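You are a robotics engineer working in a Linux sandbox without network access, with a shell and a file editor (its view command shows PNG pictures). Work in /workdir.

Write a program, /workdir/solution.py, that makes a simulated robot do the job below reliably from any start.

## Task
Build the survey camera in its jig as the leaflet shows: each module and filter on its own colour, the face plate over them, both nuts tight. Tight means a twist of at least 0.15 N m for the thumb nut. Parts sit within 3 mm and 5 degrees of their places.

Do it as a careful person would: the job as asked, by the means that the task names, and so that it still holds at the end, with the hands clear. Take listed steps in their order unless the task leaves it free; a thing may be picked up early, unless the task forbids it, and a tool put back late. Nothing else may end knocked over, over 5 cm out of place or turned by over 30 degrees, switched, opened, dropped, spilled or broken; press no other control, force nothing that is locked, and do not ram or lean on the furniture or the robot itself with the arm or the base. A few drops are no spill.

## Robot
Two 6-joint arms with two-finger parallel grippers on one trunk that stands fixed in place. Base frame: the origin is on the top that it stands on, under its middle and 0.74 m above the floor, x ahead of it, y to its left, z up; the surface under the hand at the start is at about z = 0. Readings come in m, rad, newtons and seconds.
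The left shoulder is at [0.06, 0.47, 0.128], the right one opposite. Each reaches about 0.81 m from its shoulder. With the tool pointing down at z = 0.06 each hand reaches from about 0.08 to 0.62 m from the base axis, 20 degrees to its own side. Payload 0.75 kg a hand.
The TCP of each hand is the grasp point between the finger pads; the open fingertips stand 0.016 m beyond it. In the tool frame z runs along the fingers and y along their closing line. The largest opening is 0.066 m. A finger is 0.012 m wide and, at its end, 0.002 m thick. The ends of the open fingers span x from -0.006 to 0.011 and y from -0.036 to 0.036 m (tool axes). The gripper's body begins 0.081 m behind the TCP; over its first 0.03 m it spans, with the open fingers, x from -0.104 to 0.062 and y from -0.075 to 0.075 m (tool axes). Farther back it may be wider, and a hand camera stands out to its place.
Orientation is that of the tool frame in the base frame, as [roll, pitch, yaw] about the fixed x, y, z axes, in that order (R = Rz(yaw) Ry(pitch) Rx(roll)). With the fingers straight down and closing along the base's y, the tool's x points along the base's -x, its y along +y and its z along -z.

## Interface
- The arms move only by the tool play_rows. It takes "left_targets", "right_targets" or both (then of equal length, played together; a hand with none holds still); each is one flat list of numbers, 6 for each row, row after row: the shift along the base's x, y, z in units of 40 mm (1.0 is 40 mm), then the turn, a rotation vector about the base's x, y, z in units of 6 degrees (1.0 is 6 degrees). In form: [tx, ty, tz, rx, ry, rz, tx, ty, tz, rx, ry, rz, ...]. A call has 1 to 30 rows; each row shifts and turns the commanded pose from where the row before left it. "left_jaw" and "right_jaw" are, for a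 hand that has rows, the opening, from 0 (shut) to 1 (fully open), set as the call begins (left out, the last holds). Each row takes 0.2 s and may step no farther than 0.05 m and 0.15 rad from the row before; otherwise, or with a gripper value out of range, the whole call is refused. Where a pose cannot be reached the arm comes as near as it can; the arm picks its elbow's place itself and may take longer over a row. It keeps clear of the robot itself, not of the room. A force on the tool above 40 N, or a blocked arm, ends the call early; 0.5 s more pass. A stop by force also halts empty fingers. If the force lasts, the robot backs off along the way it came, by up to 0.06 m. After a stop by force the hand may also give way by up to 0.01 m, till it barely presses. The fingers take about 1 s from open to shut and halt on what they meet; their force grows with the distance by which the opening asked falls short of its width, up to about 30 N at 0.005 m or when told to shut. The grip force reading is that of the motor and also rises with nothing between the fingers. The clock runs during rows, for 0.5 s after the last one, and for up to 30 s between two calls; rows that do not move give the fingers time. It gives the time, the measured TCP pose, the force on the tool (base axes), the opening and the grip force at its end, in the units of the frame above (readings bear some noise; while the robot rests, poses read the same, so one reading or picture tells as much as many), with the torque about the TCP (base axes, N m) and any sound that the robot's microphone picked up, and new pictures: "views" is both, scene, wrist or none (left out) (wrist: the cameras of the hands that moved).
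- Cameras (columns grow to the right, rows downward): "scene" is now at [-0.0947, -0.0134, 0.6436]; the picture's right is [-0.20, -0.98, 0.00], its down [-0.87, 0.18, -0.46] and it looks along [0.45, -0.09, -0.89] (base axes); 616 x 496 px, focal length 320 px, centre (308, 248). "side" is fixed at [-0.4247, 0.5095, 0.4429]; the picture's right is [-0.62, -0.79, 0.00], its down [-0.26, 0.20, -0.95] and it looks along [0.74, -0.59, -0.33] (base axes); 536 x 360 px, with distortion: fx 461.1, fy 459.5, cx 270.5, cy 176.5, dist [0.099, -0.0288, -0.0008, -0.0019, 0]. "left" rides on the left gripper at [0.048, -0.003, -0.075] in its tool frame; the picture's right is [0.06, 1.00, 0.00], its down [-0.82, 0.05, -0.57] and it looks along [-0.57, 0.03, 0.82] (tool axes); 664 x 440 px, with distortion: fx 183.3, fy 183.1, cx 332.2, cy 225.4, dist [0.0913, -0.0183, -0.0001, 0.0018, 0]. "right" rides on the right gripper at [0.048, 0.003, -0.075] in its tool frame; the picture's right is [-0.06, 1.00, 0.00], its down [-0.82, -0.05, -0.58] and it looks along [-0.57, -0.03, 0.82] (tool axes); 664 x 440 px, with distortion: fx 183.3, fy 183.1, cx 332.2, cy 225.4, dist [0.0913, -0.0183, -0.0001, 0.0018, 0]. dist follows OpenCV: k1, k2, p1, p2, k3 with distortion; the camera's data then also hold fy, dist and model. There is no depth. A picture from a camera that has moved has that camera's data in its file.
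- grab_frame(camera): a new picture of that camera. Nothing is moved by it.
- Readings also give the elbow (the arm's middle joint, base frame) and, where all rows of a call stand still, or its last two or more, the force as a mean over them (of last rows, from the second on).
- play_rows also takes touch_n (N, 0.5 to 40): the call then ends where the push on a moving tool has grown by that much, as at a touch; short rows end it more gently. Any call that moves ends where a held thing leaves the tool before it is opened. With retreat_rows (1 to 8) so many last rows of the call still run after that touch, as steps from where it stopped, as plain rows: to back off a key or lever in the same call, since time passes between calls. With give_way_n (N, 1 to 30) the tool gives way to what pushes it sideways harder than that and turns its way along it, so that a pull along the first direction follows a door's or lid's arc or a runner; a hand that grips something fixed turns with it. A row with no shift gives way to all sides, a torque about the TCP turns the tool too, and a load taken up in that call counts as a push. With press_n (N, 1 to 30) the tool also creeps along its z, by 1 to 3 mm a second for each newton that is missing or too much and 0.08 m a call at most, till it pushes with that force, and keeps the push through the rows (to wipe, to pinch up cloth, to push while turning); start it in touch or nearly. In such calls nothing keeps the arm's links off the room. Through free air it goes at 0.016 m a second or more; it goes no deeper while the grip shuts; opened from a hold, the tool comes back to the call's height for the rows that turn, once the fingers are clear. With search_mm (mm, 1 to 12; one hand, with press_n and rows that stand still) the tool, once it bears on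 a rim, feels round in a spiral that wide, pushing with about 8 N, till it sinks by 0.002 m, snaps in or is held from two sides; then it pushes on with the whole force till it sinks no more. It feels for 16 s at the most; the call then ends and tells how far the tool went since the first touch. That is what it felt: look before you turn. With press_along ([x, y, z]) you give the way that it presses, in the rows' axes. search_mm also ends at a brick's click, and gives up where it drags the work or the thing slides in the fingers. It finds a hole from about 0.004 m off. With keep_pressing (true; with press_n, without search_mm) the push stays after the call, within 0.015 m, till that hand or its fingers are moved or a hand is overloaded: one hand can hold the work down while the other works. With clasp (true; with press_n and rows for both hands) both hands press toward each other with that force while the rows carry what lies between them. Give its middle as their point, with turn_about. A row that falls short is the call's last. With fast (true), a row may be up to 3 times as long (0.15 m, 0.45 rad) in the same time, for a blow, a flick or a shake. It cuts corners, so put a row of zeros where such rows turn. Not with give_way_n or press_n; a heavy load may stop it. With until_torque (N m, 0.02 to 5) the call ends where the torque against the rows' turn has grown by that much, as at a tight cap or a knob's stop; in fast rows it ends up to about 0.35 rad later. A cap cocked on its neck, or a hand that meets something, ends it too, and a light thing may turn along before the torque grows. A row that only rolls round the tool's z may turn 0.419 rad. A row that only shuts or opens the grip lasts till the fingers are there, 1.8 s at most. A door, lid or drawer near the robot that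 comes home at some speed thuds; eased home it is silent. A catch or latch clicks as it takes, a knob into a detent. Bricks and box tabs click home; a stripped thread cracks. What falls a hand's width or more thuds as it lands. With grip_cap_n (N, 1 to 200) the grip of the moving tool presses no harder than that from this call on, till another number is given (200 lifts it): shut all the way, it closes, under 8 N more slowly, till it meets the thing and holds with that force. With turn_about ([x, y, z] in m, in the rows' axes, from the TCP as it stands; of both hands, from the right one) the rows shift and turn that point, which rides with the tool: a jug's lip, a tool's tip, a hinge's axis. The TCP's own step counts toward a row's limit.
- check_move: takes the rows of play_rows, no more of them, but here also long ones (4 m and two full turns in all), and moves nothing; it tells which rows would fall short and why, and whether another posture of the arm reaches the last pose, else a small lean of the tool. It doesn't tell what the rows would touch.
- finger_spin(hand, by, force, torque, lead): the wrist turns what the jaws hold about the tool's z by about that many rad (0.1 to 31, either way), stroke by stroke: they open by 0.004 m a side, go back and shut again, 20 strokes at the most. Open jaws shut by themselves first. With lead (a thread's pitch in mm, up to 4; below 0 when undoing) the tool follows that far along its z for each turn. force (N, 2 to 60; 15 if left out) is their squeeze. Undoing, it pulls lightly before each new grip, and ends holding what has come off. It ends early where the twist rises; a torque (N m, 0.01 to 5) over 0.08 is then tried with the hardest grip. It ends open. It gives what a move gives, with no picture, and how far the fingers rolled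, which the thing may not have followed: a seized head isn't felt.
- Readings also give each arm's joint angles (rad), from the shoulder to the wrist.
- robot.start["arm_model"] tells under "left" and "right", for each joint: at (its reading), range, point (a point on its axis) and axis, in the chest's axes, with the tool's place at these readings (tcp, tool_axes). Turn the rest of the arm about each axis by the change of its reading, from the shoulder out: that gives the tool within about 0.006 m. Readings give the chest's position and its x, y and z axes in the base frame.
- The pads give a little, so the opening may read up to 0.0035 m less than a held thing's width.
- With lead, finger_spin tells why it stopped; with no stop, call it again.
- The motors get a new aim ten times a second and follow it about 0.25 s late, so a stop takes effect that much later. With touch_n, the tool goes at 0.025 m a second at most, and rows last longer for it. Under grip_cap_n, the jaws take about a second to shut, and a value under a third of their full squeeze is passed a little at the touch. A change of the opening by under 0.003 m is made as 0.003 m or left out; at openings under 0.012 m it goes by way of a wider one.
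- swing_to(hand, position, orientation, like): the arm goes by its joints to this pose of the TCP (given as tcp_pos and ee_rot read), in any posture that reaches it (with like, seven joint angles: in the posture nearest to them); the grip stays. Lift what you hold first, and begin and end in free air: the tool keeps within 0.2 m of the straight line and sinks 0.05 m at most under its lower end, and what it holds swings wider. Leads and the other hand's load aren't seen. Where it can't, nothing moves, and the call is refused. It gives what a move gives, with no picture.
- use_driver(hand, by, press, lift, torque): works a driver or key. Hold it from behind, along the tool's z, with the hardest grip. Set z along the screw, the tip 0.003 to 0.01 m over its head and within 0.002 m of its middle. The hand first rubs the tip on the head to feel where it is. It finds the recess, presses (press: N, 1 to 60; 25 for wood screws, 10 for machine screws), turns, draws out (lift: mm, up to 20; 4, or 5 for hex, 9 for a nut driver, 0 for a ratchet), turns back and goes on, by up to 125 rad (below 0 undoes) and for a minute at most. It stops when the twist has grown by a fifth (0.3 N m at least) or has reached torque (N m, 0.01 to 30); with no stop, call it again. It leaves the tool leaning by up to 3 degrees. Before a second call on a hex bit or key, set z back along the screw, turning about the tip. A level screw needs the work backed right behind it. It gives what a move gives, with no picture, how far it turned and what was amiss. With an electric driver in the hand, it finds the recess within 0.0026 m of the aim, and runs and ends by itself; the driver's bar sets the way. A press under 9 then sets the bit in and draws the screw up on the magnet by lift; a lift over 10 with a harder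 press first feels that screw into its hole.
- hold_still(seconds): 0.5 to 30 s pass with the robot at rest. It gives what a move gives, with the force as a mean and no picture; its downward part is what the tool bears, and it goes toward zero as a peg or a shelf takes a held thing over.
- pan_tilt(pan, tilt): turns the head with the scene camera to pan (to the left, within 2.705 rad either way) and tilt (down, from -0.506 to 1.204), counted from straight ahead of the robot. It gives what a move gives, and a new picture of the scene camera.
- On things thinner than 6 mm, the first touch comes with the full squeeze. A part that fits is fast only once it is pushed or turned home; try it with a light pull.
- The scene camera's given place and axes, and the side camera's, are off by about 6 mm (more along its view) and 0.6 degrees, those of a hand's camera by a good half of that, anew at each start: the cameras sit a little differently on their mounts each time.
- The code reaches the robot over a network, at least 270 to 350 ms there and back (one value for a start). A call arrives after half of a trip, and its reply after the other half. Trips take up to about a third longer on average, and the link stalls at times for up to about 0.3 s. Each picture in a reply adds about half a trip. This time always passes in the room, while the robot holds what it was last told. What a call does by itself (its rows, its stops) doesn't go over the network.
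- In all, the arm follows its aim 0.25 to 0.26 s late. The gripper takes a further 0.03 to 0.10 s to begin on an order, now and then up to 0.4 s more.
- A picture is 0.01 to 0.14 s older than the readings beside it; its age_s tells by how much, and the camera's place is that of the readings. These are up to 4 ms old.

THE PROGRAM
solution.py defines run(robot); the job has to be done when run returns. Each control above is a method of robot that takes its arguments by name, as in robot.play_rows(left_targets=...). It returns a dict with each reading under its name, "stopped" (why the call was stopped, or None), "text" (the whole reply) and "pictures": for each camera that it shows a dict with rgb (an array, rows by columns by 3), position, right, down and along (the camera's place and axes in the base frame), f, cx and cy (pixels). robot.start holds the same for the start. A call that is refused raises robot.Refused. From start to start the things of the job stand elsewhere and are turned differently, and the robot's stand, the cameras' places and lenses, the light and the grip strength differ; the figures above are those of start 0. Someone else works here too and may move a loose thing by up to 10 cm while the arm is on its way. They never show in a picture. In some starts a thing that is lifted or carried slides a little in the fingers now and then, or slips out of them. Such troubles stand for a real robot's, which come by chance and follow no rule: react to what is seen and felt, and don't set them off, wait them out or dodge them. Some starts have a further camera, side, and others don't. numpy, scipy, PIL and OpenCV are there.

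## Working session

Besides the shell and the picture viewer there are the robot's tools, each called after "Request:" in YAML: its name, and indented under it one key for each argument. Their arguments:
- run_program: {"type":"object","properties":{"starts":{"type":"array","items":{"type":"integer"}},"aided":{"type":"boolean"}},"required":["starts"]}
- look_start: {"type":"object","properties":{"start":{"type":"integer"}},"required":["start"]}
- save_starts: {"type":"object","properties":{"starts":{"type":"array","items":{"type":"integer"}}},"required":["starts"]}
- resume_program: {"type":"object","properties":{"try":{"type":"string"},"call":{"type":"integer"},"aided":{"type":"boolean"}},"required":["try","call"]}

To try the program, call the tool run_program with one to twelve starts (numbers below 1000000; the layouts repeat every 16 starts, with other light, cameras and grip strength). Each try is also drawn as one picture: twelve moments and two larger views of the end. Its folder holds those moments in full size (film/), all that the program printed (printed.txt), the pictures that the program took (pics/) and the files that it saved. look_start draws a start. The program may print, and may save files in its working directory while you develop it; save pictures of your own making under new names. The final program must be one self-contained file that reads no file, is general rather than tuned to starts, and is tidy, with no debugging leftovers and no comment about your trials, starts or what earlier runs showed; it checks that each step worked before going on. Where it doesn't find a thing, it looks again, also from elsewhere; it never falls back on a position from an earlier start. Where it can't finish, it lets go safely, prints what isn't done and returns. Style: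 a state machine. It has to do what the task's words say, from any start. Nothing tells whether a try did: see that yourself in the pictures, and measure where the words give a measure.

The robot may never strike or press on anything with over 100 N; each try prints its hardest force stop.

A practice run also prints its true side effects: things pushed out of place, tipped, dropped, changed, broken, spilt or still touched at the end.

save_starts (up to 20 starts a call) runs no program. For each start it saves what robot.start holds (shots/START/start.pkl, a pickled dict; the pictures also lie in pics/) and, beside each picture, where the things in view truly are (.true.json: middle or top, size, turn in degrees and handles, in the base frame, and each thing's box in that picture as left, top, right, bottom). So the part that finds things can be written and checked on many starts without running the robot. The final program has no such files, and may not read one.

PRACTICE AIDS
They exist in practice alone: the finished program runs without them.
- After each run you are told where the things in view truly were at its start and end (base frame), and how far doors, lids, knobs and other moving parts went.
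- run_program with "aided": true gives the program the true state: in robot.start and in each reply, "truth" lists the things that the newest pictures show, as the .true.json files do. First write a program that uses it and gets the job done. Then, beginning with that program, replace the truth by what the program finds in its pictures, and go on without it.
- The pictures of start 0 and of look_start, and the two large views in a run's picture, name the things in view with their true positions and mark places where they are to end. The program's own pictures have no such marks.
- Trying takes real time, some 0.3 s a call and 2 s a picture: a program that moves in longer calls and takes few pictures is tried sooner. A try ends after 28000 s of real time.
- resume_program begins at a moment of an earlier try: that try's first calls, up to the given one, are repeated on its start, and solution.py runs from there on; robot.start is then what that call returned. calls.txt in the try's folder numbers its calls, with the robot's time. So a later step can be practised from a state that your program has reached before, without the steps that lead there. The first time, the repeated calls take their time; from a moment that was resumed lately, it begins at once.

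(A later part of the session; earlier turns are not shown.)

```bash
cd /workdir && cat dev/trace.py dev/summ.py dev/slips.py dev/revive.py dev/lib.py; ls; ls tries* runs* 2>/dev/null | head -50
```

```text
# ---- development tracing (not part of the final program)
import pickle, inspect as _inspect, time as _time, traceback as _tb
np.set_printoptions(precision=3, suppress=True, linewidth=200)
LOG = []; JOB = [None]; PIC = {}
def say(*a): print(*a, file=open('say.txt', 'a'))
def r1(x, k=1000): return np.round(np.asarray(x)*k, 1)
def _tr(reply, part):
    if not part or not reply.get('truth'): return ''
    name = part.kind.name if part.kind in (PLATE, NUT) else str(part)
    return [(r1(t['centre']).astype(int).tolist(), t.get('yaw'), t.get('tilt')) for t in reply['truth'] if t['name'] == name]
def _pp(p): return None if p is None else (p.p.copy(), p.R.copy())
def _sc(others): return [([tuple(s) for s in sh], _pp(p)) for sh, p in others]
_fit, _slide, _play, _look, _settle = fit, slide_search, Arm.play, Arm.look, Arm.settle
def _name(shape): return 'fingers' if isinstance(shape, Edges) else ({4: 'filter', 6: 'module', 9: 'plate', 13: 'housing'}[len(shape)] if shape[0].paint != 'gold' else 'nut')+':'+shape[0].paint[:3]
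def fit(view, shape, pose, spread, others=(), prior=None, **k):
    f = _fit(view, shape, pose, spread, others, prior, **k); who = _inspect.stack()[1].function
    say(f'     fit {who} {_name(shape)} {f.share:.2f} {f.count} d', r1(pose.twist_to(f.pose)), 'at', r1(f.pose.p), 'lean', round(f.pose.lean/DEG, 1))
    if not isinstance(shape, Edges): LOG.append(dict(tag='fit', who=who, pic=PIC.get('n'), shape=[tuple(s) for s in shape], pose=_pp(pose), spread=spread, others=_sc(others), prior=_pp(prior), k=k, found=_pp(f.pose), share=f.share, count=f.count))
    return f
def slide_search(view, shape, pose, radius, *a, **k):
    p, s = _slide(view, shape, pose, radius, *a, **k); say(f'     slide {_name(shape)} {s:.2f}', r1(pose.twist_to(p))[[0, 1, 2, 5]]); return p, s
def play(self, aims, jaw=None, **o):
    try: _play(self, aims, jaw, **o)
    finally:
        r = self.reply; h = self.side; who = [f.function for f in _inspect.stack()[1:4]]
        if r['stopped'] or 'grip' in who or 'roll' in who or [x for x in r['text'].split('\n') if x and not x.startswith(('left_', 'right_', 'left joints', 'right joints', 'chest', 'head', 'time'))]:
            say(f"   {who[0]} t={r['time']} w={r[h+'_grip_width']*1000:.1f} g={r[h+'_grip_force']} tz={r[h+'_torque'][2]} q5={self.q[5]:.3f} lag5={(self.aim-self.q)[5]*1000:.0f}", r['stopped'] or '',
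                [x for x in r['text'].split('\n') if not x.startswith(('left_', 'right_', 'left joints', 'right joints', 'chest', 'head', 'time', 'stopped')) and x] or '')
def look(self):
    v = _look(self); r = self.reply; j = JOB[0]; PIC['n'] = PIC.get('n', -1)+1
    LOG.append(dict(tag='look', n=PIC['n'], call=CALLS[0], side=self.side, tool=_pp(self.tool), cam=_pp(v.pose), q=self.q.copy(), aim=self.aim.copy(), width=self.width, time=r['time'], truth=r.get('truth'), state=PIC.get('state'), part=str(j.part), held=_pp(j.held),
                    picture={k: x for k, x in r['pictures'][self.side].items() if k != 'rgb'}))
    say(f"   look#{PIC['n']} c{CALLS[0]} t={r['time']} w={self.width*1000:.1f} tool", r1(self.tool.p), 'truth', _tr(r, j.part)); return v
Arm.play, Arm.look = play, look
_offset = Job.offset
def offset(self):
    o = _offset(self)
    if PIC.get('said') != PIC['n']: say('     offset', r1(o.p), 'lean', round(o.lean/DEG, 1), 'held', r1(self.held.p))
    PIC['said'] = PIC['n']; return o
Job.offset = offset
def _wrap(name):
    f = getattr(Job, name)
    def g(self):
        PIC['state'] = name
        say(f'{name.upper()} {self.part} {self.arm.side} c{CALLS[0]} t={self.arm.reply["time"]} cpu={_time.process_time():.0f}', self.trouble); self.trouble = self.trouble if name == 'give_up' else ''
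        LOG.append(dict(tag='state', name=name, call=CALLS[0], snap=_snap(self)))
        if name == 'calibrate': LOG.append(dict(tag='bare', bare=self.bench.bare))
        if name == 'choose': pickle.dump(LOG, open('log.pkl', 'wb'))
        return f(self)
    g.__name__ = name; setattr(Job, name, g)
def _snap(j):
    b = j.bench
    return dict(arms=[dict(aim=a.aim.copy(), q=a.q.copy(), errors=a.chain.errors.copy(), fs=a.friction.state.copy(), fp=a.friction.spread.copy(), mount=_pp(a.given_mount)) for a in j.arms], arm=j.arms.index(j.arm), part=j.part and b.parts.index(j.part), held=_pp(j.held), goal=_pp(j.goal), turned=j.turned,
                home=_pp(b.home), housing=_pp(b.housing), frames=b.frames, leaflet=_pp(b.leaflet), parts=[(_pp(p.pose), p.rough, _pp(p.place)) for p in b.parts])
for _n, _f in list(vars(Job).items()):
    if _n in 'begin survey calibrate choose approach search grasp carry put_down seat inspect start_thread regrip screw tighten recover finish give_up stand_up'.split(): _wrap(_n)
CALLS = [0]
class _Robot:
    def __init__(self, r): self.r = r; self.start = r.start; self.Refused = r.Refused
    def __getattr__(self, n):
        def call(**k):
            out = getattr(self.r, n)(**k); CALLS[0] += 1
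            if n == 'pan_tilt': LOG.append(dict(tag='scene', call=CALLS[0], truth=out.get('truth'), picture={k: x for k, x in out['pictures']['scene'].items() if k != 'rgb'}))
            return out
        return call
def run(robot):
    try:
        JOB[0] = Job(_Robot(robot)); LOG.append(dict(tag='start', start={k: v for k, v in robot.start.items() if k != 'pictures'})); JOB[0].run(JOB[0].begin)
    except Exception: say(_tb.format_exc()); raise
    finally:
        if JOB[0]: print('visits to trouble states:', dict(Counter(e['name'] for e in LOG if e['tag'] == 'state' and e['name'] in ('search', 'put_down', 'recover', 'stand_up'))))
        pickle.dump(LOG, open('log.pkl', 'wb'))
import sys,glob,re
from collections import Counter
for pat in sys.argv[1:]:
  for d in sorted(glob.glob(f'/workdir/runs/{pat}*')):
    try: T=open(d+'/say.txt').read().split('\n')
    except: continue
    st=[l.split()[0] for l in T if l[:1].isupper() and l.split()[0].isupper()]
    ab=dict(BEGIN='',SURVEY='',CALIBRATE='cal ',CHOOSE=' |',APPROACH='a',GRASP='g',CARRY='c',SEAT='s',INSPECT='i',PUT_DOWN='P',SEARCH='?',RECOVER='!',START_THREAD='t',SCREW='w',REGRIP='',TIGHTEN='T',FINISH=' DONE',GIVE_UP=' GAVE UP',STAND_UP='U')
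    t=re.findall(r't=([\d.]+)',' '.join(T))
    print(d.split('/')[-1],''.join(ab.get(s,s) for s in st),t[-1] if t else '','CRASH' if any('Traceback' in l for l in T) else '')
import sys,glob,pickle,numpy as np
for pat in sys.argv[1:]:
  for d in sorted(glob.glob(f'/workdir/runs/{pat}*')):
    try: L=pickle.load(open(d+'/log.pkl','rb'))
    except Exception: continue
    out=[];cur=None;state=None
    for e in L:
        if e['tag']=='state':
            state=e['name']
            if state=='carry': cur=[]; out.append(cur)
        if e['tag']=='look' and e['held'] is not None and e['truth'] and cur is not None:
            name=e['part'].replace('gold ','').replace('black ','')
            T=[t for t in e['truth'] if t['name']==name]
            if not T: cur.append(f"{state[0]}:gone"); continue
            t=min(T,key=lambda t:np.linalg.norm(np.array(t['centre'])-e['tool'][0]))
            if not cur: cur.append(name.split()[-1][:3])
            cur.append(f"{state[0]}{(e['tool'][0][2]-t['centre'][2])*1000:.0f}/{t.get('tilt')}")
    print(d.split('/')[-1],' | '.join(' '.join(c[:4]) for c in out))
"""python dev/revive.py RUN CALL [extra.py]  -> solution.py that goes on from that state's snapshot"""
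import sys,glob,pickle,base64,subprocess,zlib
d=glob.glob(f'/workdir/runs/{sys.argv[1]}*')[0]; L=pickle.load(open(d+'/log.pkl','rb')); call=int(sys.argv[2])
e=[e for e in L if e['tag']=='state' and e['call']==call][-1]
start=[x for x in L if x['tag']=='start'][0]['start']; start={k:v for k,v in start.items() if k not in('truth','text')}
bare=[x['bare'] for x in L if x['tag']=='bare']
blob=base64.b64encode(zlib.compress(pickle.dumps((start,e['snap'],e['name'],bare[-1] if bare else None)))).decode()
src=f'''
import base64, zlib
def revive(robot):
    start, s, name, bare = pickle.loads(zlib.decompress(base64.b64decode("{blob}")))
    r = _Robot(robot); now = robot.start; CALLS[0] = {call}
    pic = dict(rgb=np.zeros((2, 2, 3)), f=1, cx=0, cy=0, right=X, down=Y, along=Z, position=(0, 0, 0))
    r.start = dict(start, pictures=dict(left=pic, right=pic)); j = JOB[0] = Job(r); b = j.bench
    LOG.append(dict(tag='start', start=start))
    P = lambda x: None if x is None else Pose(*x)
    for a, t in zip(j.arms, s['arms']):
        a.aim, a.chain.errors, a.friction.state, a.friction.spread, a.given_mount = t['aim'], t['errors'], t['fs'], t['fp'], P(t['mount']); a.read(now)
    j.arm = j.arms[s['arm']]; j.part = None if s['part'] is None else b.parts[s['part']]; j.held, j.goal = P(s['held']), P(s['goal'])
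    j.turned = s.get('turned', 0)
    b.home, b.housing, b.frames, b.leaflet = P(s['home']), P(s['housing']), s['frames'], P(s['leaflet'])
    b.bare = within_work(GROUND) & (GROUND[..., 0] < .48) if bare is None else bare
    for p, (pose, rough, place) in zip(b.parts, s['parts']): p.pose, p.rough, p.place = P(pose), rough, P(place)
    return j, getattr(j, name)
def go_on(j, state): j.run(state)
def run(robot):
    try: go_on(*revive(robot))
    except Exception: say(_tb.format_exc()); raise
    finally: pickle.dump(LOG, open('log.pkl', 'wb'))
'''
if len(sys.argv)>3: src+=open(sys.argv[3]).read()
open('/tmp/extra.py','w').write(src); subprocess.run(['/workdir/build.sh','/tmp/extra.py']); print(e['name'])
import glob, pickle, sys, os
for f in sorted(glob.glob('/workdir/src/[a-z]_*.py')): exec(compile(open(f).read(), f, 'exec'))
np.set_printoptions(precision=4, suppress=True, linewidth=200)
from mont import mont
def load(run): return pickle.load(open(f'/workdir/runs/{run}/log.pkl','rb'))
def overlay(view, items, others=(), half=None, size=500, centre=None):
    px=[];ok=[]
    for shape,pose in items:
        e=visible_edges(view,shape,pose,others)
        if len(e.points)==0: continue
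        s,f=find_edges(view,e,pose,1.5); p=view.pixel(pose@e.points); px.append(p); ok.append(f&(np.linalg.norm(s-p,axis=1)<.7))
    px=np.vstack(px) if px else np.array([[330,200.]]);ok=np.concatenate(ok) if ok else [False]
    c=(px.min(0)+px.max(0))/2 if centre is None else np.array(centre); half=half or (px.max(0)-px.min(0)).max()/2+10; s=size/(2*half)
    M=np.array([[s,0,size/2-s*c[0]],[0,s,size/2-s*c[1]]])
    im=cv2.warpAffine((255*(view.rgb[:,:,::-1]/255)**.75).astype(np.uint8),M,(size,size),flags=cv2.INTER_CUBIC)
    for p,o in zip(px,ok): cv2.circle(im,tuple(np.round(M@[*p,1]).astype(int).tolist()),1,(0,255,255) if o else (0,0,255),-1)
    return im
import json
def layout(n):
    out=[]
    srcs=[json.load(open(f))['things'] for f in glob.glob(f'/workdir/shots/{n%16}/pics/*.true.json')]
    for d in glob.glob(f'/workdir/runs/0[12][90]_start{32+n%16}'): srcs+=[r.get('truth') or [] for r in load(os.path.basename(d))]
    for T in srcs:
        for t in T:
            if not any(o['name']==t['name'] and np.linalg.norm(np.array(o['centre'])-t['centre'])<.02 for o in out): out.append(t)
    return out
def P_(x): return None if x is None else Pose(*x)
def sh_(s): return [Solid(*x) for x in s]
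class Run:
    def __init__(s,name):
        s.dir=glob.glob(f'/workdir/runs/{name}*')[0]; s.L=pickle.load(open(s.dir+'/log.pkl','rb'))
        s.looks=[e for e in s.L if e['tag']=='look']; s.fits=[e for e in s.L if e['tag']=='fit']
        s.files=sorted((f for f in glob.glob(s.dir+'/pics/*.png') if ('left' in f or 'right' in f) and not os.path.basename(f).startswith('000_')),key=lambda f:int(os.path.basename(f).split('_')[0]))
    def view(s,n):
        e=s.looks[n]; f=s.files[n]; assert e['side'] in f,(f,e['side'])
        return View(dict(e['picture'],rgb=cv2.imread(f)[:,:,::-1]),P_(e['cam']))
    def args(s,f): return s.view(f['pic']),sh_(f['shape']),P_(f['pose']),f['spread'],[(sh_(a),P_(b)) for a,b in f['others']],P_(f['prior'])
    def show(s,f,**k):
        v,shape,pose,spread,others,prior=s.args(f); return overlay(v,[(shape,P_(f['found']))],others,**k)
def kind_of(shape): return NUT if shape[0][-1]=='gold' else {4:FILTER,6:MODULE,9:PLATE}.get(len(shape))
def fresh(shape):
    k=kind_of(shape); return k.shape(shape[0][-1]) if k else sh_(shape)
__pycache__
build.sh
dev
pics
runs
shots
solution.py
src
start0
view
runs:
002_start1
003_start1
004_start1
005_start0
005_start4
005_start7
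006_start1
006_start4
007_start1
007_start4
008_start4
009_start4
010_start4
011_start4
012_start20
013_start20
014_start20
014_start5
015_start20
015_start5
016_start20
017_start20
018_start20
019_start32
019_start33
019_start34
019_start35
019_start36
019_start37
019_start38
019_start39
019_start40
019_start41
019_start42
019_start43
020_start44
020_start45
020_start46
020_start47
021_start48
021_start49
021_start50
021_start52
022_start48
023_start48
024_start48
024_start49
024_start50
024_start52
```

```bash
cd /workdir && ls runs | tail -12; python dev/summ.py 026; python dev/slips.py 026; ls runs/026_start54; grep -n "TIGHTEN" -A22 runs/026_start54/say.txt | head -120
```

```text
022_start48
023_start48
024_start48
024_start49
024_start50
024_start52
025_start50
026_start50
026_start51
026_start53
026_start54
027_start50
026_start50 cal  |agcsi |agcsi |agcsi |agcsi |agcsi |agcsi |agcsi |agcsi |agcsi |agcPagctwwwwwwwT GAVE UP 770.1 
026_start51 cal  |agcsssi |agcsi |agcsi |agcsi |agcsi |agcsi |agcsi |agcsi |agcsi |agcPagctwwwwwwwT GAVE UP 810.2 
026_start53 cal  |aga?agcsi |agcsi |agcsi |agcsssi |agcsi |agcsi |agcsi |agcsi |agcsi |agctwwwwwwwTwTwT!wTwTwTwTwT GAVE UP 961.0 
026_start54 cal  |agcsi |agcsi |agcsi |agcsssi |agcsi |agcsi |agcsi |agcsi |agcsi |agctwwwwwwwTwT |agctwwwwwwwT | DONE 930.1 
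026_start50 mod c5/0 s7/0 s7/0 | mod c5/1 s3/1 s4/0 | mod c5/1 s5/0 s6/0 | mod c5/0 s5/1 s5/0 | fil c11/1 s11/1 s11/1 | fil c12/0 s12/0 s11/0 | fil c12/0 s12/1 s12/1 | fil c12/0 s11/1 s12/1 | pla c9/1 s9/0 s9/1 | nut c9/1 p9/0 | nut c7/0 s6/0 s7/1
026_start51 mod c5/0 s7/1 s7/0 | mod c7/1 s8/1 s9/3 | mod c4/0 s5/0 s4/0 | mod c10/1 s10/1 s10/1 | fil c10/1 s9/2 s10/0 | fil c12/0 s16/1 s16/1 | fil c11/1 s10/0 s11/0 | fil c11/0 s12/2 s12/1 | pla c9/0 s8/1 s8/0 | nut c8/1 p8/1 | nut c8/1 s6/1 s6/1
026_start53 mod c4/0 s3/0 s3/0 | mod c3/0 s3/0 s4/0 | mod c4/0 s4/0 s4/0 | mod c4/0 s4/0 s4/0 | fil c11/0 s12/0 s11/0 | fil c14/0 s13/1 s13/2 | fil c12/0 s12/1 s13/1 | fil c11/1 s10/0 s10/0 | pla c8/0 s7/1 s8/0 | nut c8/0 s7/1 s7/1
026_start54 mod c9/0 s8/0 s8/0 | mod c3/0 s4/1 s5/1 | mod c6/0 s5/0 s5/0 | mod c5/0 s5/1 s5/0 | fil c10/0 s10/1 s10/0 | fil c13/1 s13/1 s14/1 | fil c11/0 s11/0 s11/0 | fil c15/0 s14/0 s14/1 | pla c10/0 s12/1 s12/0 | nut c9/1 s9/0 s9/0 | nut c9/1 s10/1 s10/1
calls.txt
film
film.png
log.pkl
pics
printed.txt
say.txt
solution.py
471:TIGHTEN gold thumb nut left c320 t=724.2 cpu=50 
472-   roll t=725.3 w=22.6 g=32.9 tz=0.07 q5=0.428 lag5=-6  
473-   roll t=726.3 w=22.3 g=33.0 tz=0.07 q5=0.407 lag5=-5  
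474-   roll t=727.5 w=22.3 g=33.1 tz=0.06 q5=0.389 lag5=-7  
475-   roll t=728.6 w=22.3 g=33.0 tz=0.11 q5=0.372 lag5=-10  
476-SCREW gold thumb nut left c324 t=728.6 cpu=50 
477-   roll t=730.2 w=22.3 g=33.0 tz=-0.12 q5=0.174 lag5=1 stopped in row 3 (left hand): the torque grew by the amount asked; the commanded pose is now the measured one 
478:TIGHTEN gold thumb nut left c325 t=730.2 cpu=50 
479-   roll t=731.2 w=22.3 g=32.9 tz=0.1 q5=0.174 lag5=-19  
480-   roll t=732.3 w=22.3 g=33.1 tz=0.26 q5=0.164 lag5=-29  
481-   roll t=733.3 w=22.3 g=33.4 tz=0.3 q5=0.148 lag5=-34  
482-   roll t=734.5 w=22.3 g=32.8 tz=0.3 q5=0.130 lag5=-35  
483-   roll t=735.5 w=22.3 g=33.1 tz=0.3 q5=0.112 lag5=-37  
484-   grip t=737.2 w=41.2 g=0.1 tz=0.02 q5=0.095 lag5=-21  
485-   look#94 c333 t=740.4 w=41.2 tool [288.  -50.8 106.6] truth [([288, -48, 60], -137.0, 0), ([193, 371, 11], 164.0, 0)]
486-     fit sight_work plate:bla 0.74 156 d [ 0.5 -0.   0.1 -5.4  1.9 -5.7] at [289.8  15.5  46. ] lean 0.2
487-     fit sight_nut nut:gol 0.90 36 d [-0.7  0.6  1.6 -0.4  0.4 -0. ] at [287.5 -51.9  51.3] lean 0.7
488-CHOOSE gold thumb nut left c333 t=740.4 cpu=50 
489-APPROACH gold thumb nut left c333 t=740.4 cpu=50 
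490-   look#95 c335 t=747.1 w=41.2 tool [201.9 367.1 116.6] truth [([288, -48, 60], -137.0, 0), ([193, 371, 11], 164.0, 0)]
491-     slide nut:gol 0.93 [ 4. -4.  0.  0.]
492-     fit sight_loose nut:gol 0.93 43 d [ 0.6  0.1  0.  -2.3 -2.6 -0. ] at [202.3 367.6   0. ] lean 0.2
493-GRASP gold thumb nut left c335 t=747.1 cpu=51 
494-   look#96 c338 t=752.7 w=41.2 tool [205.1 366.4  60.4] truth [([288, -48, 60], -137.0, 0), ([193, 371, 11], 164.0, 0)]
495-     slide nut:gol 0.98 [0. 0. 0. 0.]
496-     fit sight_loose nut:gol 0.90 37 d [-0.  -0.   0.1 -1.4  3.   0.3] at [202.2 367.5   0.1] lean 0.2
497-   grip t=762.4 w=22.3 g=33.6 tz=-0.06 q5=0.188 lag5=-7  
498-CARRY gold thumb nut left c344 t=765.1 cpu=51 
499-   look#97 c345 t=766.1 w=22.3 tool [200.4 369.1 111.6] truth [([288, -48, 60], -137.0, 0), ([191, 372, 103], 164.0, 1)]
500-     fit sight_held nut:gol 0.93 38 d [ 0.1 -0.   0.5  1.4  2.2 -0. ] at [200.1 369.1  92.7] lean 1.0
--
588:TIGHTEN gold thumb nut left c406 t=913.4 cpu=58 
589-   roll t=914.4 w=22.3 g=32.9 tz=0.16 q5=0.462 lag5=-24  
590-   roll t=915.6 w=22.3 g=32.8 tz=0.24 q5=0.447 lag5=-28  
591-   roll t=916.6 w=22.3 g=33.3 tz=0.24 q5=0.423 lag5=-24  
592-   roll t=917.6 w=22.3 g=33.0 tz=0.25 q5=0.403 lag5=-24  
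593-   roll t=918.7 w=22.3 g=32.7 tz=0.26 q5=0.388 lag5=-29  
594-   roll t=919.8 w=22.3 g=33.2 tz=0.24 q5=0.363 lag5=-24  
595-   roll t=920.8 w=22.3 g=32.9 tz=0.25 q5=0.345 lag5=-26  
596-   roll t=921.9 w=22.3 g=33.7 tz=0.27 q5=0.327 lag5=-28  
597-   roll t=922.9 w=22.3 g=33.0 tz=0.3 q5=0.307 lag5=-28  
598-   roll t=924.0 w=22.3 g=32.9 tz=0.25 q5=0.290 lag5=-31  
599-   roll t=925.1 w=22.3 g=33.3 tz=0.32 q5=0.270 lag5=-31  
600-   grip t=927.0 w=41.2 g=0.1 tz=0.01 q5=0.255 lag5=-16  
601-   look#109 c420 t=930.1 w=41.2 tool [290.5  84.2 106.1] truth [([287, -48, 60], -137.0, 0), ([288, 88, 60], -91.0, 0)]
602-     fit sight_work plate:bla 0.86 197 d [ 0.6 -0.2  0.7 -3.8 -1.1 -8.8] at [290.2  15.4  45.6] lean 0.1
603-     fit sight_nut nut:gol 0.90 36 d [-0.7  0.   2.1 -0.5  0.2 -0. ] at [291.1  83.5  51.1] lean 0.1
604-CHOOSE gold thumb nut left c420 t=930.1 cpu=59 
605-FINISH gold thumb nut left c420 t=930.1 cpu=59 
```

View /workdir/start0/pics/000_scene.png

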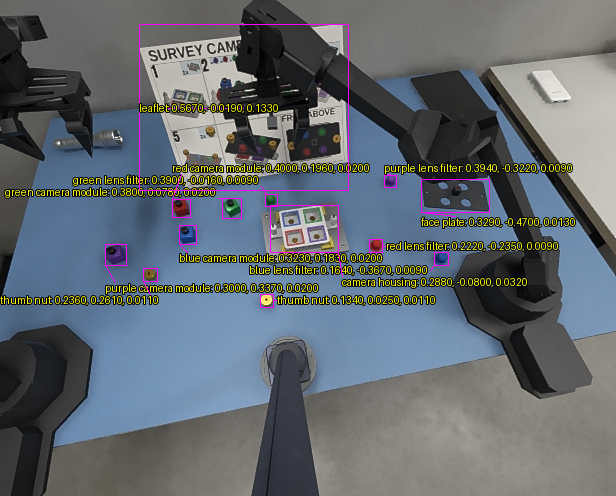

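```bash
cd /workdir && grep -n "TIGHTEN" runs/026_start53/say.txt | head -3; awk '/TIGHTEN/{f=1} f' runs/026_start53/say.txt | cut -c1-190 | head -110; cat runs/026_start53/printed.txt | tail -5
```

```text
509:TIGHTEN gold thumb nut left c352 t=788.2 cpu=55 
530:TIGHTEN gold thumb nut left c371 t=814.9 cpu=56 
539:TIGHTEN gold thumb nut left c378 t=824.0 cpu=56 
TIGHTEN gold thumb nut left c352 t=788.2 cpu=55 
   roll t=789.2 w=22.6 g=20.3 tz=0.2 q5=0.432 lag5=-12  
   roll t=790.3 w=22.6 g=19.6 tz=0.17 q5=0.412 lag5=-12  
   roll t=791.4 w=22.6 g=20.0 tz=0.21 q5=0.393 lag5=-13  
   roll t=792.6 w=22.6 g=19.7 tz=0.19 q5=0.373 lag5=-13  
   roll t=793.6 w=22.6 g=19.9 tz=0.22 q5=0.356 lag5=-16  
   roll t=794.7 w=22.6 g=20.3 tz=0.2 q5=0.332 lag5=-12  
   roll t=795.8 w=22.6 g=19.7 tz=0.18 q5=0.316 lag5=-16  
   roll t=796.9 w=22.6 g=20.8 tz=0.19 q5=0.290 lag5=-10  
   roll t=798.2 w=22.6 g=20.0 tz=0.19 q5=0.272 lag5=-12  
   roll t=799.5 w=22.6 g=20.2 tz=0.22 q5=0.253 lag5=-13  
   roll t=800.6 w=22.6 g=20.4 tz=0.23 q5=0.232 lag5=-12  
REGRIP gold thumb nut left c363 t=800.6 cpu=55 
   grip t=802.2 w=41.0 g=0.1 tz=0.03 q5=0.222 lag5=-2  
   roll t=804.5 w=41.0 g=0.0 tz=0.03 q5=2.836 lag5=14  
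   look#100 c366 t=805.5 w=41.0 tool [289.8 -45.3  73.1] truth [([287, -48, 60], 31.0, 0), ([274, 229, 11], 57.0, 0)]
     fit sight_work plate:bla 0.86 236 d [  0.2  -0.5   0.1  -1.3  -0.7 -17.1] at [288.7  22.1  45.8] lean 0.1
     fit sight_nut nut:gol 0.90 36 d [ 0.3 -0.7  0.4 -1.1  0.1  0. ] at [288.2 -46.6  49.5] lean 0.3
   grip t=813.6 w=22.6 g=19.9 tz=0.02 q5=2.846 lag5=4  
SCREW gold thumb nut left c370 t=813.6 cpu=56 
   roll t=814.9 w=22.2 g=19.8 tz=-0.08 q5=2.788 lag5=4 stopped in row 3 (left hand): the torque grew by the amount asked; the commanded pose is now the measured one 
TIGHTEN gold thumb nut left c371 t=814.9 cpu=56 
   roll t=816.0 w=22.2 g=19.2 tz=0.04 q5=2.788 lag5=-16  
   roll t=817.1 w=22.2 g=19.7 tz=0.09 q5=2.771 lag5=-19  
   roll t=818.2 w=22.2 g=20.2 tz=0.15 q5=2.752 lag5=-20  
   roll t=819.3 w=21.8 g=20.3 tz=0.1 q5=2.729 lag5=-17  
   roll t=820.3 w=21.8 g=20.6 tz=0.08 q5=2.712 lag5=-21  
   roll t=821.4 w=21.8 g=20.5 tz=0.1 q5=2.693 lag5=-22  
SCREW gold thumb nut left c377 t=821.4 cpu=56 
   roll t=824.0 w=19.1 g=19.8 tz=0.15 q5=2.095 lag5=-23  
TIGHTEN gold thumb nut left c378 t=824.0 cpu=56 
   roll t=825.1 w=19.1 g=20.3 tz=0.16 q5=2.077 lag5=-25  
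   roll t=826.1 w=18.7 g=19.2 tz=0.09 q5=2.052 lag5=-20  
   roll t=827.5 w=0.0 g=12.8 tz=-0.03 q5=2.032 lag5=4 stopped in row 1 (left hand): the held thing left the tool; the commanded pose is now the measured one 
RECOVER gold thumb nut left c381 t=827.5 cpu=56 stopped in row 1 (left hand): the held thing left the tool; the commanded pose is now the measured one
   grip t=828.9 w=10.1 g=0.1 tz=-0.04 q5=2.032 lag5=4  
REGRIP gold thumb nut left c384 t=832.2 cpu=56 
   grip t=834.0 w=41.0 g=0.0 tz=-0.03 q5=2.039 lag5=-3  
   roll t=835.5 w=41.0 g=0.0 tz=-0.05 q5=2.842 lag5=8  
   look#101 c387 t=836.6 w=41.0 tool [276.4 -58.4 102.2] truth [([289, -47, 60], 30.0, 0), ([274, 229, 11], 57.0, 0)]
     fit sight_work plate:bla 0.88 257 d [ 0.2  0.6  0.   1.2  1.2 12.5] at [289.   22.7  45.8] lean 0.2
     fit sight_nut nut:gol 1.00 31 d [ 0.1 -0.4  0.5  0.4 -0.2 -0. ] at [289.1 -45.8  49.5] lean 0.1
REGRIP gold thumb nut left c389 t=841.7 cpu=57 
   grip t=842.9 w=41.0 g=0.1 tz=-0.01 q5=2.818 lag5=1  
   roll t=844.0 w=41.0 g=0.1 tz=-0.01 q5=2.846 lag5=4  
   look#102 c392 t=845.1 w=41.0 tool [290.6 -46.9  69.4] truth [([289, -47, 60], 30.0, 0), ([274, 229, 11], 57.0, 0)]
     fit sight_work plate:bla 0.88 236 d [ 0.3 -0.1 -0.  -1.7 -0.6 -1.9] at [289.3  22.6  45.8] lean 0.1
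     fit sight_nut nut:gol 0.97 38 d [ 0.4 -0.4  0.1  0.1 -0.1  0. ] at [289.6 -45.9  49.2] lean 0.2
   grip t=851.3 w=22.6 g=20.1 tz=-0.03 q5=2.842 lag5=1  
SCREW gold thumb nut left c395 t=851.3 cpu=57 
   roll t=852.5 w=23.0 g=20.3 tz=-0.06 q5=2.803 lag5=-2 stopped in row 3 (left hand): the torque grew by the amount asked; the commanded pose is now the measured one 
TIGHTEN gold thumb nut left c396 t=852.5 cpu=57 
   roll t=853.6 w=22.6 g=19.5 tz=0.17 q5=2.807 lag5=-26  
   roll t=854.6 w=22.6 g=20.2 tz=0.12 q5=2.793 lag5=-33  
   roll t=855.7 w=23.0 g=20.0 tz=0.15 q5=2.765 lag5=-25  
   roll t=856.7 w=23.0 g=20.0 tz=0.17 q5=2.748 lag5=-28  
   roll t=857.8 w=23.0 g=19.7 tz=0.16 q5=2.730 lag5=-30  
   roll t=858.8 w=23.0 g=19.7 tz=0.17 q5=2.702 lag5=-22  
   roll t=859.9 w=23.0 g=20.3 tz=0.15 q5=2.685 lag5=-25  
   roll t=860.9 w=23.0 g=19.1 tz=0.16 q5=2.668 lag5=-28  
   roll t=862.0 w=23.0 g=20.0 tz=0.17 q5=2.643 lag5=-23  
   roll t=863.1 w=23.0 g=20.2 tz=0.11 q5=2.624 lag5=-24  
   roll t=864.2 w=23.0 g=20.1 tz=0.12 q5=2.606 lag5=-25  
REGRIP gold thumb nut left c407 t=864.2 cpu=57 
   grip t=865.9 w=41.0 g=0.0 tz=0.0 q5=2.598 lag5=-18  
   roll t=866.9 w=41.0 g=0.2 tz=0.02 q5=2.855 lag5=-5  
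   look#103 c410 t=868.0 w=41.0 tool [289.1 -45.7  73.8] truth [([288, -48, 60], 28.0, 0), ([274, 229, 11], 57.0, 0)]
     fit sight_work plate:bla 0.88 241 d [-0.4 -0.4 -0.1 -0.4  0.3 -9.5] at [288.9  22.1  45.7] lean 0.1
     fit sight_nut nut:gol 0.90 36 d [ 0.3 -1.2  1.1 -0.7 -0.3  0. ] at [288.4 -47.   50.1] lean 0.3
   grip t=876.1 w=22.6 g=20.0 tz=0.0 q5=2.866 lag5=-15  
SCREW gold thumb nut left c414 t=876.1 cpu=58 
   roll t=877.4 w=22.6 g=19.9 tz=-0.06 q5=2.838 lag5=-12 stopped in row 3 (left hand): the torque grew by the amount asked; the commanded pose is now the measured one 
TIGHTEN gold thumb nut left c415 t=877.4 cpu=58 
   roll t=878.5 w=22.6 g=20.5 tz=0.21 q5=2.838 lag5=-32  
   roll t=879.5 w=22.6 g=19.8 tz=0.25 q5=2.824 lag5=-38  
   roll t=880.6 w=22.6 g=19.9 tz=0.19 q5=2.797 lag5=-31  
   roll t=881.6 w=22.6 g=19.5 tz=0.24 q5=2.781 lag5=-35  
   roll t=882.7 w=22.6 g=20.1 tz=0.15 q5=2.758 lag5=-33  
   roll t=883.8 w=22.6 g=20.1 tz=0.17 q5=2.737 lag5=-31  
   roll t=884.8 w=22.6 g=20.3 tz=0.2 q5=2.721 lag5=-35  
   roll t=885.9 w=22.6 g=20.0 tz=0.15 q5=2.696 lag5=-31  
   roll t=887.0 w=22.6 g=19.9 tz=0.15 q5=2.676 lag5=-30  
   roll t=888.1 w=23.0 g=20.3 tz=0.08 q5=2.655 lag5=-30  
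   roll t=889.2 w=23.0 g=20.0 tz=0.12 q5=2.640 lag5=-35  
REGRIP gold thumb nut left c426 t=889.2 cpu=58 
   grip t=890.8 w=41.0 g=0.0 tz=0.03 q5=2.623 lag5=-17  
   roll t=891.9 w=41.0 g=0.0 tz=-0.04 q5=2.855 lag5=-5  
   look#104 c429 t=893.0 w=41.0 tool [287.6 -44.6  66.5] truth [([287, -48, 60], 25.0, 0), ([274, 229, 11], 57.0, 0)]
     fit sight_work plate:bla 0.84 222 d [-0.2 -0.1 -0.2  1.3  1.1 -5.1] at [288.6  22.1  45.5] lean 0.2
     fit sight_nut nut:gol 0.97 39 d [ 0.3 -0.3 -0.  -0.  -0.4  0. ] at [287.8 -46.3  48.8] lean 0.2
   grip t=899.2 w=22.2 g=20.0 tz=0.01 q5=2.859 lag5=-13  
SCREW gold thumb nut left c432 t=899.2 cpu=59 
   roll t=900.5 w=22.6 g=19.3 tz=-0.12 q5=2.829 lag5=-14 stopped in row 3 (left hand): the torque grew by the amount asked; the commanded pose is now the measured one 
TIGHTEN gold thumb nut left c433 t=900.5 cpu=59 
   roll t=901.5 w=22.2 g=20.0 tz=0.1 q5=2.832 lag5=-37  
   roll t=902.6 w=22.2 g=19.5 tz=0.18 q5=2.815 lag5=-40  
   roll t=903.6 w=22.6 g=20.3 tz=0.21 q5=2.791 lag5=-36  
   roll t=904.7 w=22.6 g=20.4 tz=0.22 q5=2.779 lag5=-44  
   roll t=905.7 w=22.6 g=20.3 tz=0.17 q5=2.758 lag5=-43  
   roll t=906.8 w=22.6 g=20.2 tz=0.22 q5=2.735 lag5=-40  
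   roll t=907.8 w=22.6 g=19.5 tz=0.25 q5=2.716 lag5=-41  
   roll t=908.8 w=22.6 g=19.9 tz=0.24 q5=2.693 lag5=-38  
   roll t=909.9 w=22.6 g=20.2 tz=0.16 q5=2.678 lag5=-42  
   roll t=911.0 w=22.6 g=20.2 tz=0.14 q5=2.655 lag5=-40  
   roll t=912.2 w=22.6 g=20.1 tz=0.2 q5=2.635 lag5=-40  
REGRIP gold thumb nut left c444 t=912.2 cpu=59 
   grip t=913.6 w=40.6 g=0.1 tz=0.03 q5=2.627 lag5=-31  
   roll t=914.7 w=40.6 g=0.0 tz=-0.03 q5=2.861 lag5=-11  
   look#105 c447 t=915.7 w=40.6 tool [287.2 -46.   67.4] truth [([287, -48, 60], 21.0, 0), ([274, 229, 11], 57.0, 0)]
     fit sight_work plate:bla 0.88 225 d [ 0.4  0.3 -0.   0.  -1.   1.1] at [289.   22.4  45.5] lean 0.2
Stopped: a nut is stuck above the face plate. Not done: gold thumb nut, gold thumb nut
visits to trouble states: {'search': 1, 'recover': 1}
```

```bash
cd /workdir && for s in 50 51; do awk '/TIGHTEN/{f=1} f' runs/026_start$s/say.txt | cut -c1-190 | head -24; done; echo; awk '/START_THREAD/{f=1} f' runs/026_start54/say.txt | cut -c1-190 | head -64
```

```text
TIGHTEN gold thumb nut right c321 t=756.8 cpu=52 
   roll t=757.9 w=22.2 g=32.9 tz=0.33 q5=-0.453 lag5=23  
   roll t=759.0 w=22.2 g=32.9 tz=0.22 q5=-0.428 lag5=18  
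   roll t=760.0 w=22.2 g=32.8 tz=0.23 q5=-0.405 lag5=15  
   roll t=761.2 w=22.2 g=32.7 tz=0.3 q5=-0.393 lag5=23  
   roll t=762.3 w=22.2 g=32.5 tz=0.24 q5=-0.366 lag5=16  
   roll t=763.4 w=22.2 g=33.0 tz=0.31 q5=-0.356 lag5=26  
   roll t=764.5 w=22.2 g=32.9 tz=0.3 q5=-0.325 lag5=15  
   roll t=765.5 w=22.2 g=33.1 tz=0.33 q5=-0.315 lag5=25  
   grip t=767.0 w=41.1 g=0.0 tz=-0.01 q5=-0.286 lag5=-4  
   look#93 c332 t=770.1 w=41.1 tool [ 284.5 -152.7  108.9] truth [([287, -148, 60], -180.0, 0), ([391, 194, 11], 36.0, 0)]
     fit sight_work plate:bla 0.93 266 d [ 0.2  0.2  0.1  2.8 -3.4  0.4] at [284.2 -83.4  45.7] lean 0.2
     fit sight_nut nut:gol 0.88 36 d [-0.6 -2.3  3.5  0.  -0.  -0. ] at [ 284.1 -153.7   52.5] lean 0.2
GIVE_UP gold thumb nut right c332 t=770.1 cpu=52 a nut is stuck above the face plate
TIGHTEN gold thumb nut right c345 t=793.5 cpu=56 
   roll t=794.5 w=22.4 g=21.3 tz=0.16 q5=-0.438 lag5=12  
   roll t=795.6 w=22.4 g=22.5 tz=0.19 q5=-0.422 lag5=16  
   roll t=796.7 w=22.4 g=22.2 tz=0.16 q5=-0.399 lag5=13  
   roll t=797.8 w=22.4 g=21.5 tz=0.16 q5=-0.382 lag5=16  
   roll t=798.9 w=22.4 g=22.3 tz=0.18 q5=-0.359 lag5=13  
   roll t=800.0 w=22.4 g=22.1 tz=0.15 q5=-0.345 lag5=19  
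   roll t=801.0 w=22.4 g=21.6 tz=0.2 q5=-0.321 lag5=15  
   roll t=802.1 w=22.4 g=22.1 tz=0.3 q5=-0.297 lag5=11  
   roll t=803.2 w=22.4 g=22.2 tz=0.25 q5=-0.290 lag5=24  
   roll t=804.3 w=22.4 g=21.6 tz=0.31 q5=-0.265 lag5=19  
   roll t=805.4 w=22.4 g=21.4 tz=0.25 q5=-0.240 lag5=14  
   grip t=807.0 w=41.6 g=0.0 tz=0.02 q5=-0.222 lag5=-4  
   look#102 c359 t=810.2 w=41.6 tool [ 280.2 -146.   107.2] truth [([389, 296, 11], 85.0, 0), ([287, -148, 60], -97.0, 0)]
     fit sight_work plate:bla 0.91 228 d [ 0.8  0.3  0.2  0.8 -2.6 -9.1] at [283.2 -76.7  45.4] lean 0.1
     fit sight_nut nut:gol 0.88 36 d [-1.4 -1.9  3.2 -0.2 -0.3 -0. ] at [ 280.3 -146.7   52. ] lean 0.2
GIVE_UP gold thumb nut right c359 t=810.2 cpu=57 a nut is stuck above the face plate

START_THREAD gold thumb nut left c264 t=588.5 cpu=43 
   roll t=591.0 w=22.3 g=33.0 tz=-0.02 q5=2.845 lag5=5  
   look#84 c267 t=594.0 w=22.3 tool [287.8 -49.3  82.9] truth [([287, -46, 74], -107.0, 0), ([193, 371, 11], 164.0, 0)]
     fit sight_held nut:gol 0.97 37 d [-0.1  0.5 -1.1 -1.9  0.4  0. ] at [287.6 -50.6  62.8] lean 0.3
     fit sight_work plate:bla 0.82 155 d [-0.2  0.4 -0.3  5.   5.6  1.8] at [289.3  16.   45.9] lean 0.3
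   look#85 c271 t=601.3 w=22.3 tool [288.1 -51.3  78.8] truth [([288, -48, 70], -107.0, 0), ([193, 371, 11], 164.0, 0)]
     fit sight_held nut:gol 0.97 39 d [ 0.1  0.1 -0.2 -0.9  0.2  0. ] at [288.  -52.5  58.6] lean 0.5
     fit sight_work plate:bla 0.78 159 d [-0.1 -0.2 -0.  -0.9 -2.  -1.1] at [289.3  15.8  45.8] lean 0.3
     offset [0.3 0.4 3.6] lean 0.2 held [ 1.3  0.  20.3]
   look#86 c273 t=605.4 w=22.3 tool [288.5 -51.   73.5] truth [([288, -47, 65], -107.0, 0), ([193, 371, 11], 164.0, 0)]
     fit sight_held nut:gol 0.97 39 d [-0.   0.2 -0.3 -1.4 -0.1  0. ] at [288.5 -52.1  53. ] lean 0.5
     fit sight_work plate:bla 0.79 158 d [ 0.2  0.2 -0.2 -0.3  0.7 -2.9] at [289.4  16.   45.7] lean 0.2
     offset [-0.1  0.  -1.8] lean 0.3 held [ 1.1  0.1 20.5]
   roll t=610.9 w=22.3 g=33.2 tz=0.03 q5=1.251 lag5=-12  
REGRIP gold thumb nut left c274 t=610.9 cpu=45 
   grip t=612.4 w=41.5 g=0.0 tz=-0.01 q5=1.244 lag5=-4  
   roll t=614.2 w=41.5 g=0.1 tz=-0.01 q5=2.843 lag5=7  
   look#87 c277 t=615.3 w=41.5 tool [288.4 -51.5  76.2] truth [([288, -47, 65], 163.0, 0), ([193, 371, 11], 164.0, 0)]
     fit sight_work plate:bla 0.85 258 d [-0.3  0.2  0.5 -1.5  0.9  0.8] at [289.1  16.2  46.1] lean 0.2
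     fit sight_nut nut:gol 0.95 38 d [ 0.  -0.7 -0.1 -1.6 -0.3  0. ] at [288.2 -52.6  54. ] lean 0.5
   grip t=617.7 w=22.6 g=32.9 tz=0.02 q5=2.848 lag5=2  
SCREW gold thumb nut left c278 t=617.7 cpu=46 
   roll t=622.4 w=22.6 g=33.1 tz=0.06 q5=-2.837 lag5=-13  
REGRIP gold thumb nut left c279 t=622.4 cpu=46 
   grip t=624.0 w=41.5 g=0.0 tz=0.03 q5=-2.846 lag5=-4  
   roll t=627.9 w=41.5 g=0.0 tz=0.03 q5=2.841 lag5=9  
   look#88 c282 t=629.0 w=41.5 tool [287.8 -50.9  72.6] truth [([287, -47, 64], -162.0, 0), ([193, 371, 11], 164.0, 0)]
     fit sight_work plate:bla 0.82 250 d [-0.2 -0.1 -0.   0.6  0.1 -3.6] at [289.   16.   46.1] lean 0.2
     fit sight_nut nut:gol 0.88 35 d [ 0.1 -0.3 -0.6 -0.5 -0.   0. ] at [287.8 -52.3  52.7] lean 0.4
   grip t=637.0 w=22.3 g=33.4 tz=0.03 q5=2.848 lag5=-3  
SCREW gold thumb nut left c286 t=637.0 cpu=46 
   roll t=641.2 w=22.3 g=33.3 tz=0.02 q5=-2.836 lag5=-14  
REGRIP gold thumb nut left c287 t=641.2 cpu=46 
   grip t=642.7 w=41.2 g=0.1 tz=0.04 q5=-2.847 lag5=-3  
   roll t=646.6 w=41.2 g=0.1 tz=0.03 q5=2.836 lag5=14  
   look#89 c290 t=647.7 w=41.2 tool [287.8 -52.   74.1] truth [([288, -48, 63], -127.0, 0), ([193, 371, 11], 164.0, 0)]
     fit sight_work plate:bla 0.83 254 d [ 0.8 -0.6 -0.2 -1.1  0.1 -4.7] at [289.8  15.4  45.9] lean 0.1
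     fit sight_nut nut:gol 0.95 38 d [-0.1 -0.6 -0.2 -1.9 -0.7  0. ] at [288.1 -53.2  52.3] lean 0.5
   grip t=650.1 w=22.6 g=32.4 tz=-0.05 q5=2.846 lag5=4  
SCREW gold thumb nut left c291 t=650.1 cpu=47 
   roll t=654.7 w=22.3 g=33.4 tz=0.04 q5=-2.838 lag5=-12  
REGRIP gold thumb nut left c292 t=654.7 cpu=47 
   grip t=656.2 w=41.5 g=0.0 tz=0.03 q5=-2.848 lag5=-2  
   roll t=660.0 w=41.5 g=0.1 tz=-0.02 q5=2.838 lag5=12  
   look#90 c295 t=661.1 w=41.5 tool [288.3 -52.6  76.6] truth [([289, -48, 62], -94.0, 0), ([193, 371, 11], 164.0, 0)]
     fit sight_work plate:bla 0.84 260 d [-0.2 -0.2  0.1  0.5  0.3 14.3] at [289.6  15.3  46.1] lean 0.2
     fit sight_nut nut:gol 1.00 39 d [-0.2 -1.   0.4 -1.5  0.3  0. ] at [288.8 -53.7  52.3] lean 0.5
   grip t=665.4 w=22.6 g=32.8 tz=0.0 q5=2.843 lag5=-2  
SCREW gold thumb nut left c297 t=665.4 cpu=48 
   roll t=670.8 w=22.6 g=32.8 tz=0.03 q5=-2.837 lag5=-13  
REGRIP gold thumb nut left c298 t=670.8 cpu=48 
   grip t=672.2 w=40.6 g=0.1 tz=0.02 q5=-2.846 lag5=-4  
   roll t=676.1 w=40.6 g=0.0 tz=0.0 q5=2.836 lag5=14  
   look#91 c301 t=677.1 w=40.6 tool [288.9 -52.4  69.8] truth [([289, -48, 62], -61.0, 0), ([193, 371, 11], 164.0, 0)]
     fit sight_work plate:bla 0.83 227 d [ 0.5  0.6 -0.3  0.3 -0.9 -6.2] at [290.1  15.8  45.8] lean 0.2
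     fit sight_nut nut:gol 0.93 37 d [ 0.  -0.7 -0.2 -1.7 -0.7  0. ] at [289.1 -52.8  50.7] lean 0.4
   grip t=679.5 w=22.6 g=33.5 tz=-0.06 q5=2.848 lag5=2  
SCREW gold thumb nut left c302 t=679.5 cpu=48 
   roll t=684.2 w=22.6 g=33.3 tz=0.01 q5=-2.840 lag5=-10  
REGRIP gold thumb nut left c303 t=684.2 cpu=48 
   grip t=685.7 w=40.6 g=0.0 tz=0.04 q5=-2.849 lag5=-1  
   roll t=689.6 w=40.6 g=0.0 tz=0.01 q5=2.837 lag5=13  
   look#92 c306 t=690.7 w=40.6 tool [289.  -53.2  72.6] truth [([289, -48, 61], -28.0, 0), ([193, 371, 11], 164.0, 0)]
     fit sight_work plate:bla 0.84 255 d [-0.1 -0.6  0.3 -0.1  1.1  2.2] at [290.   15.2  46. ] lean 0.2
```

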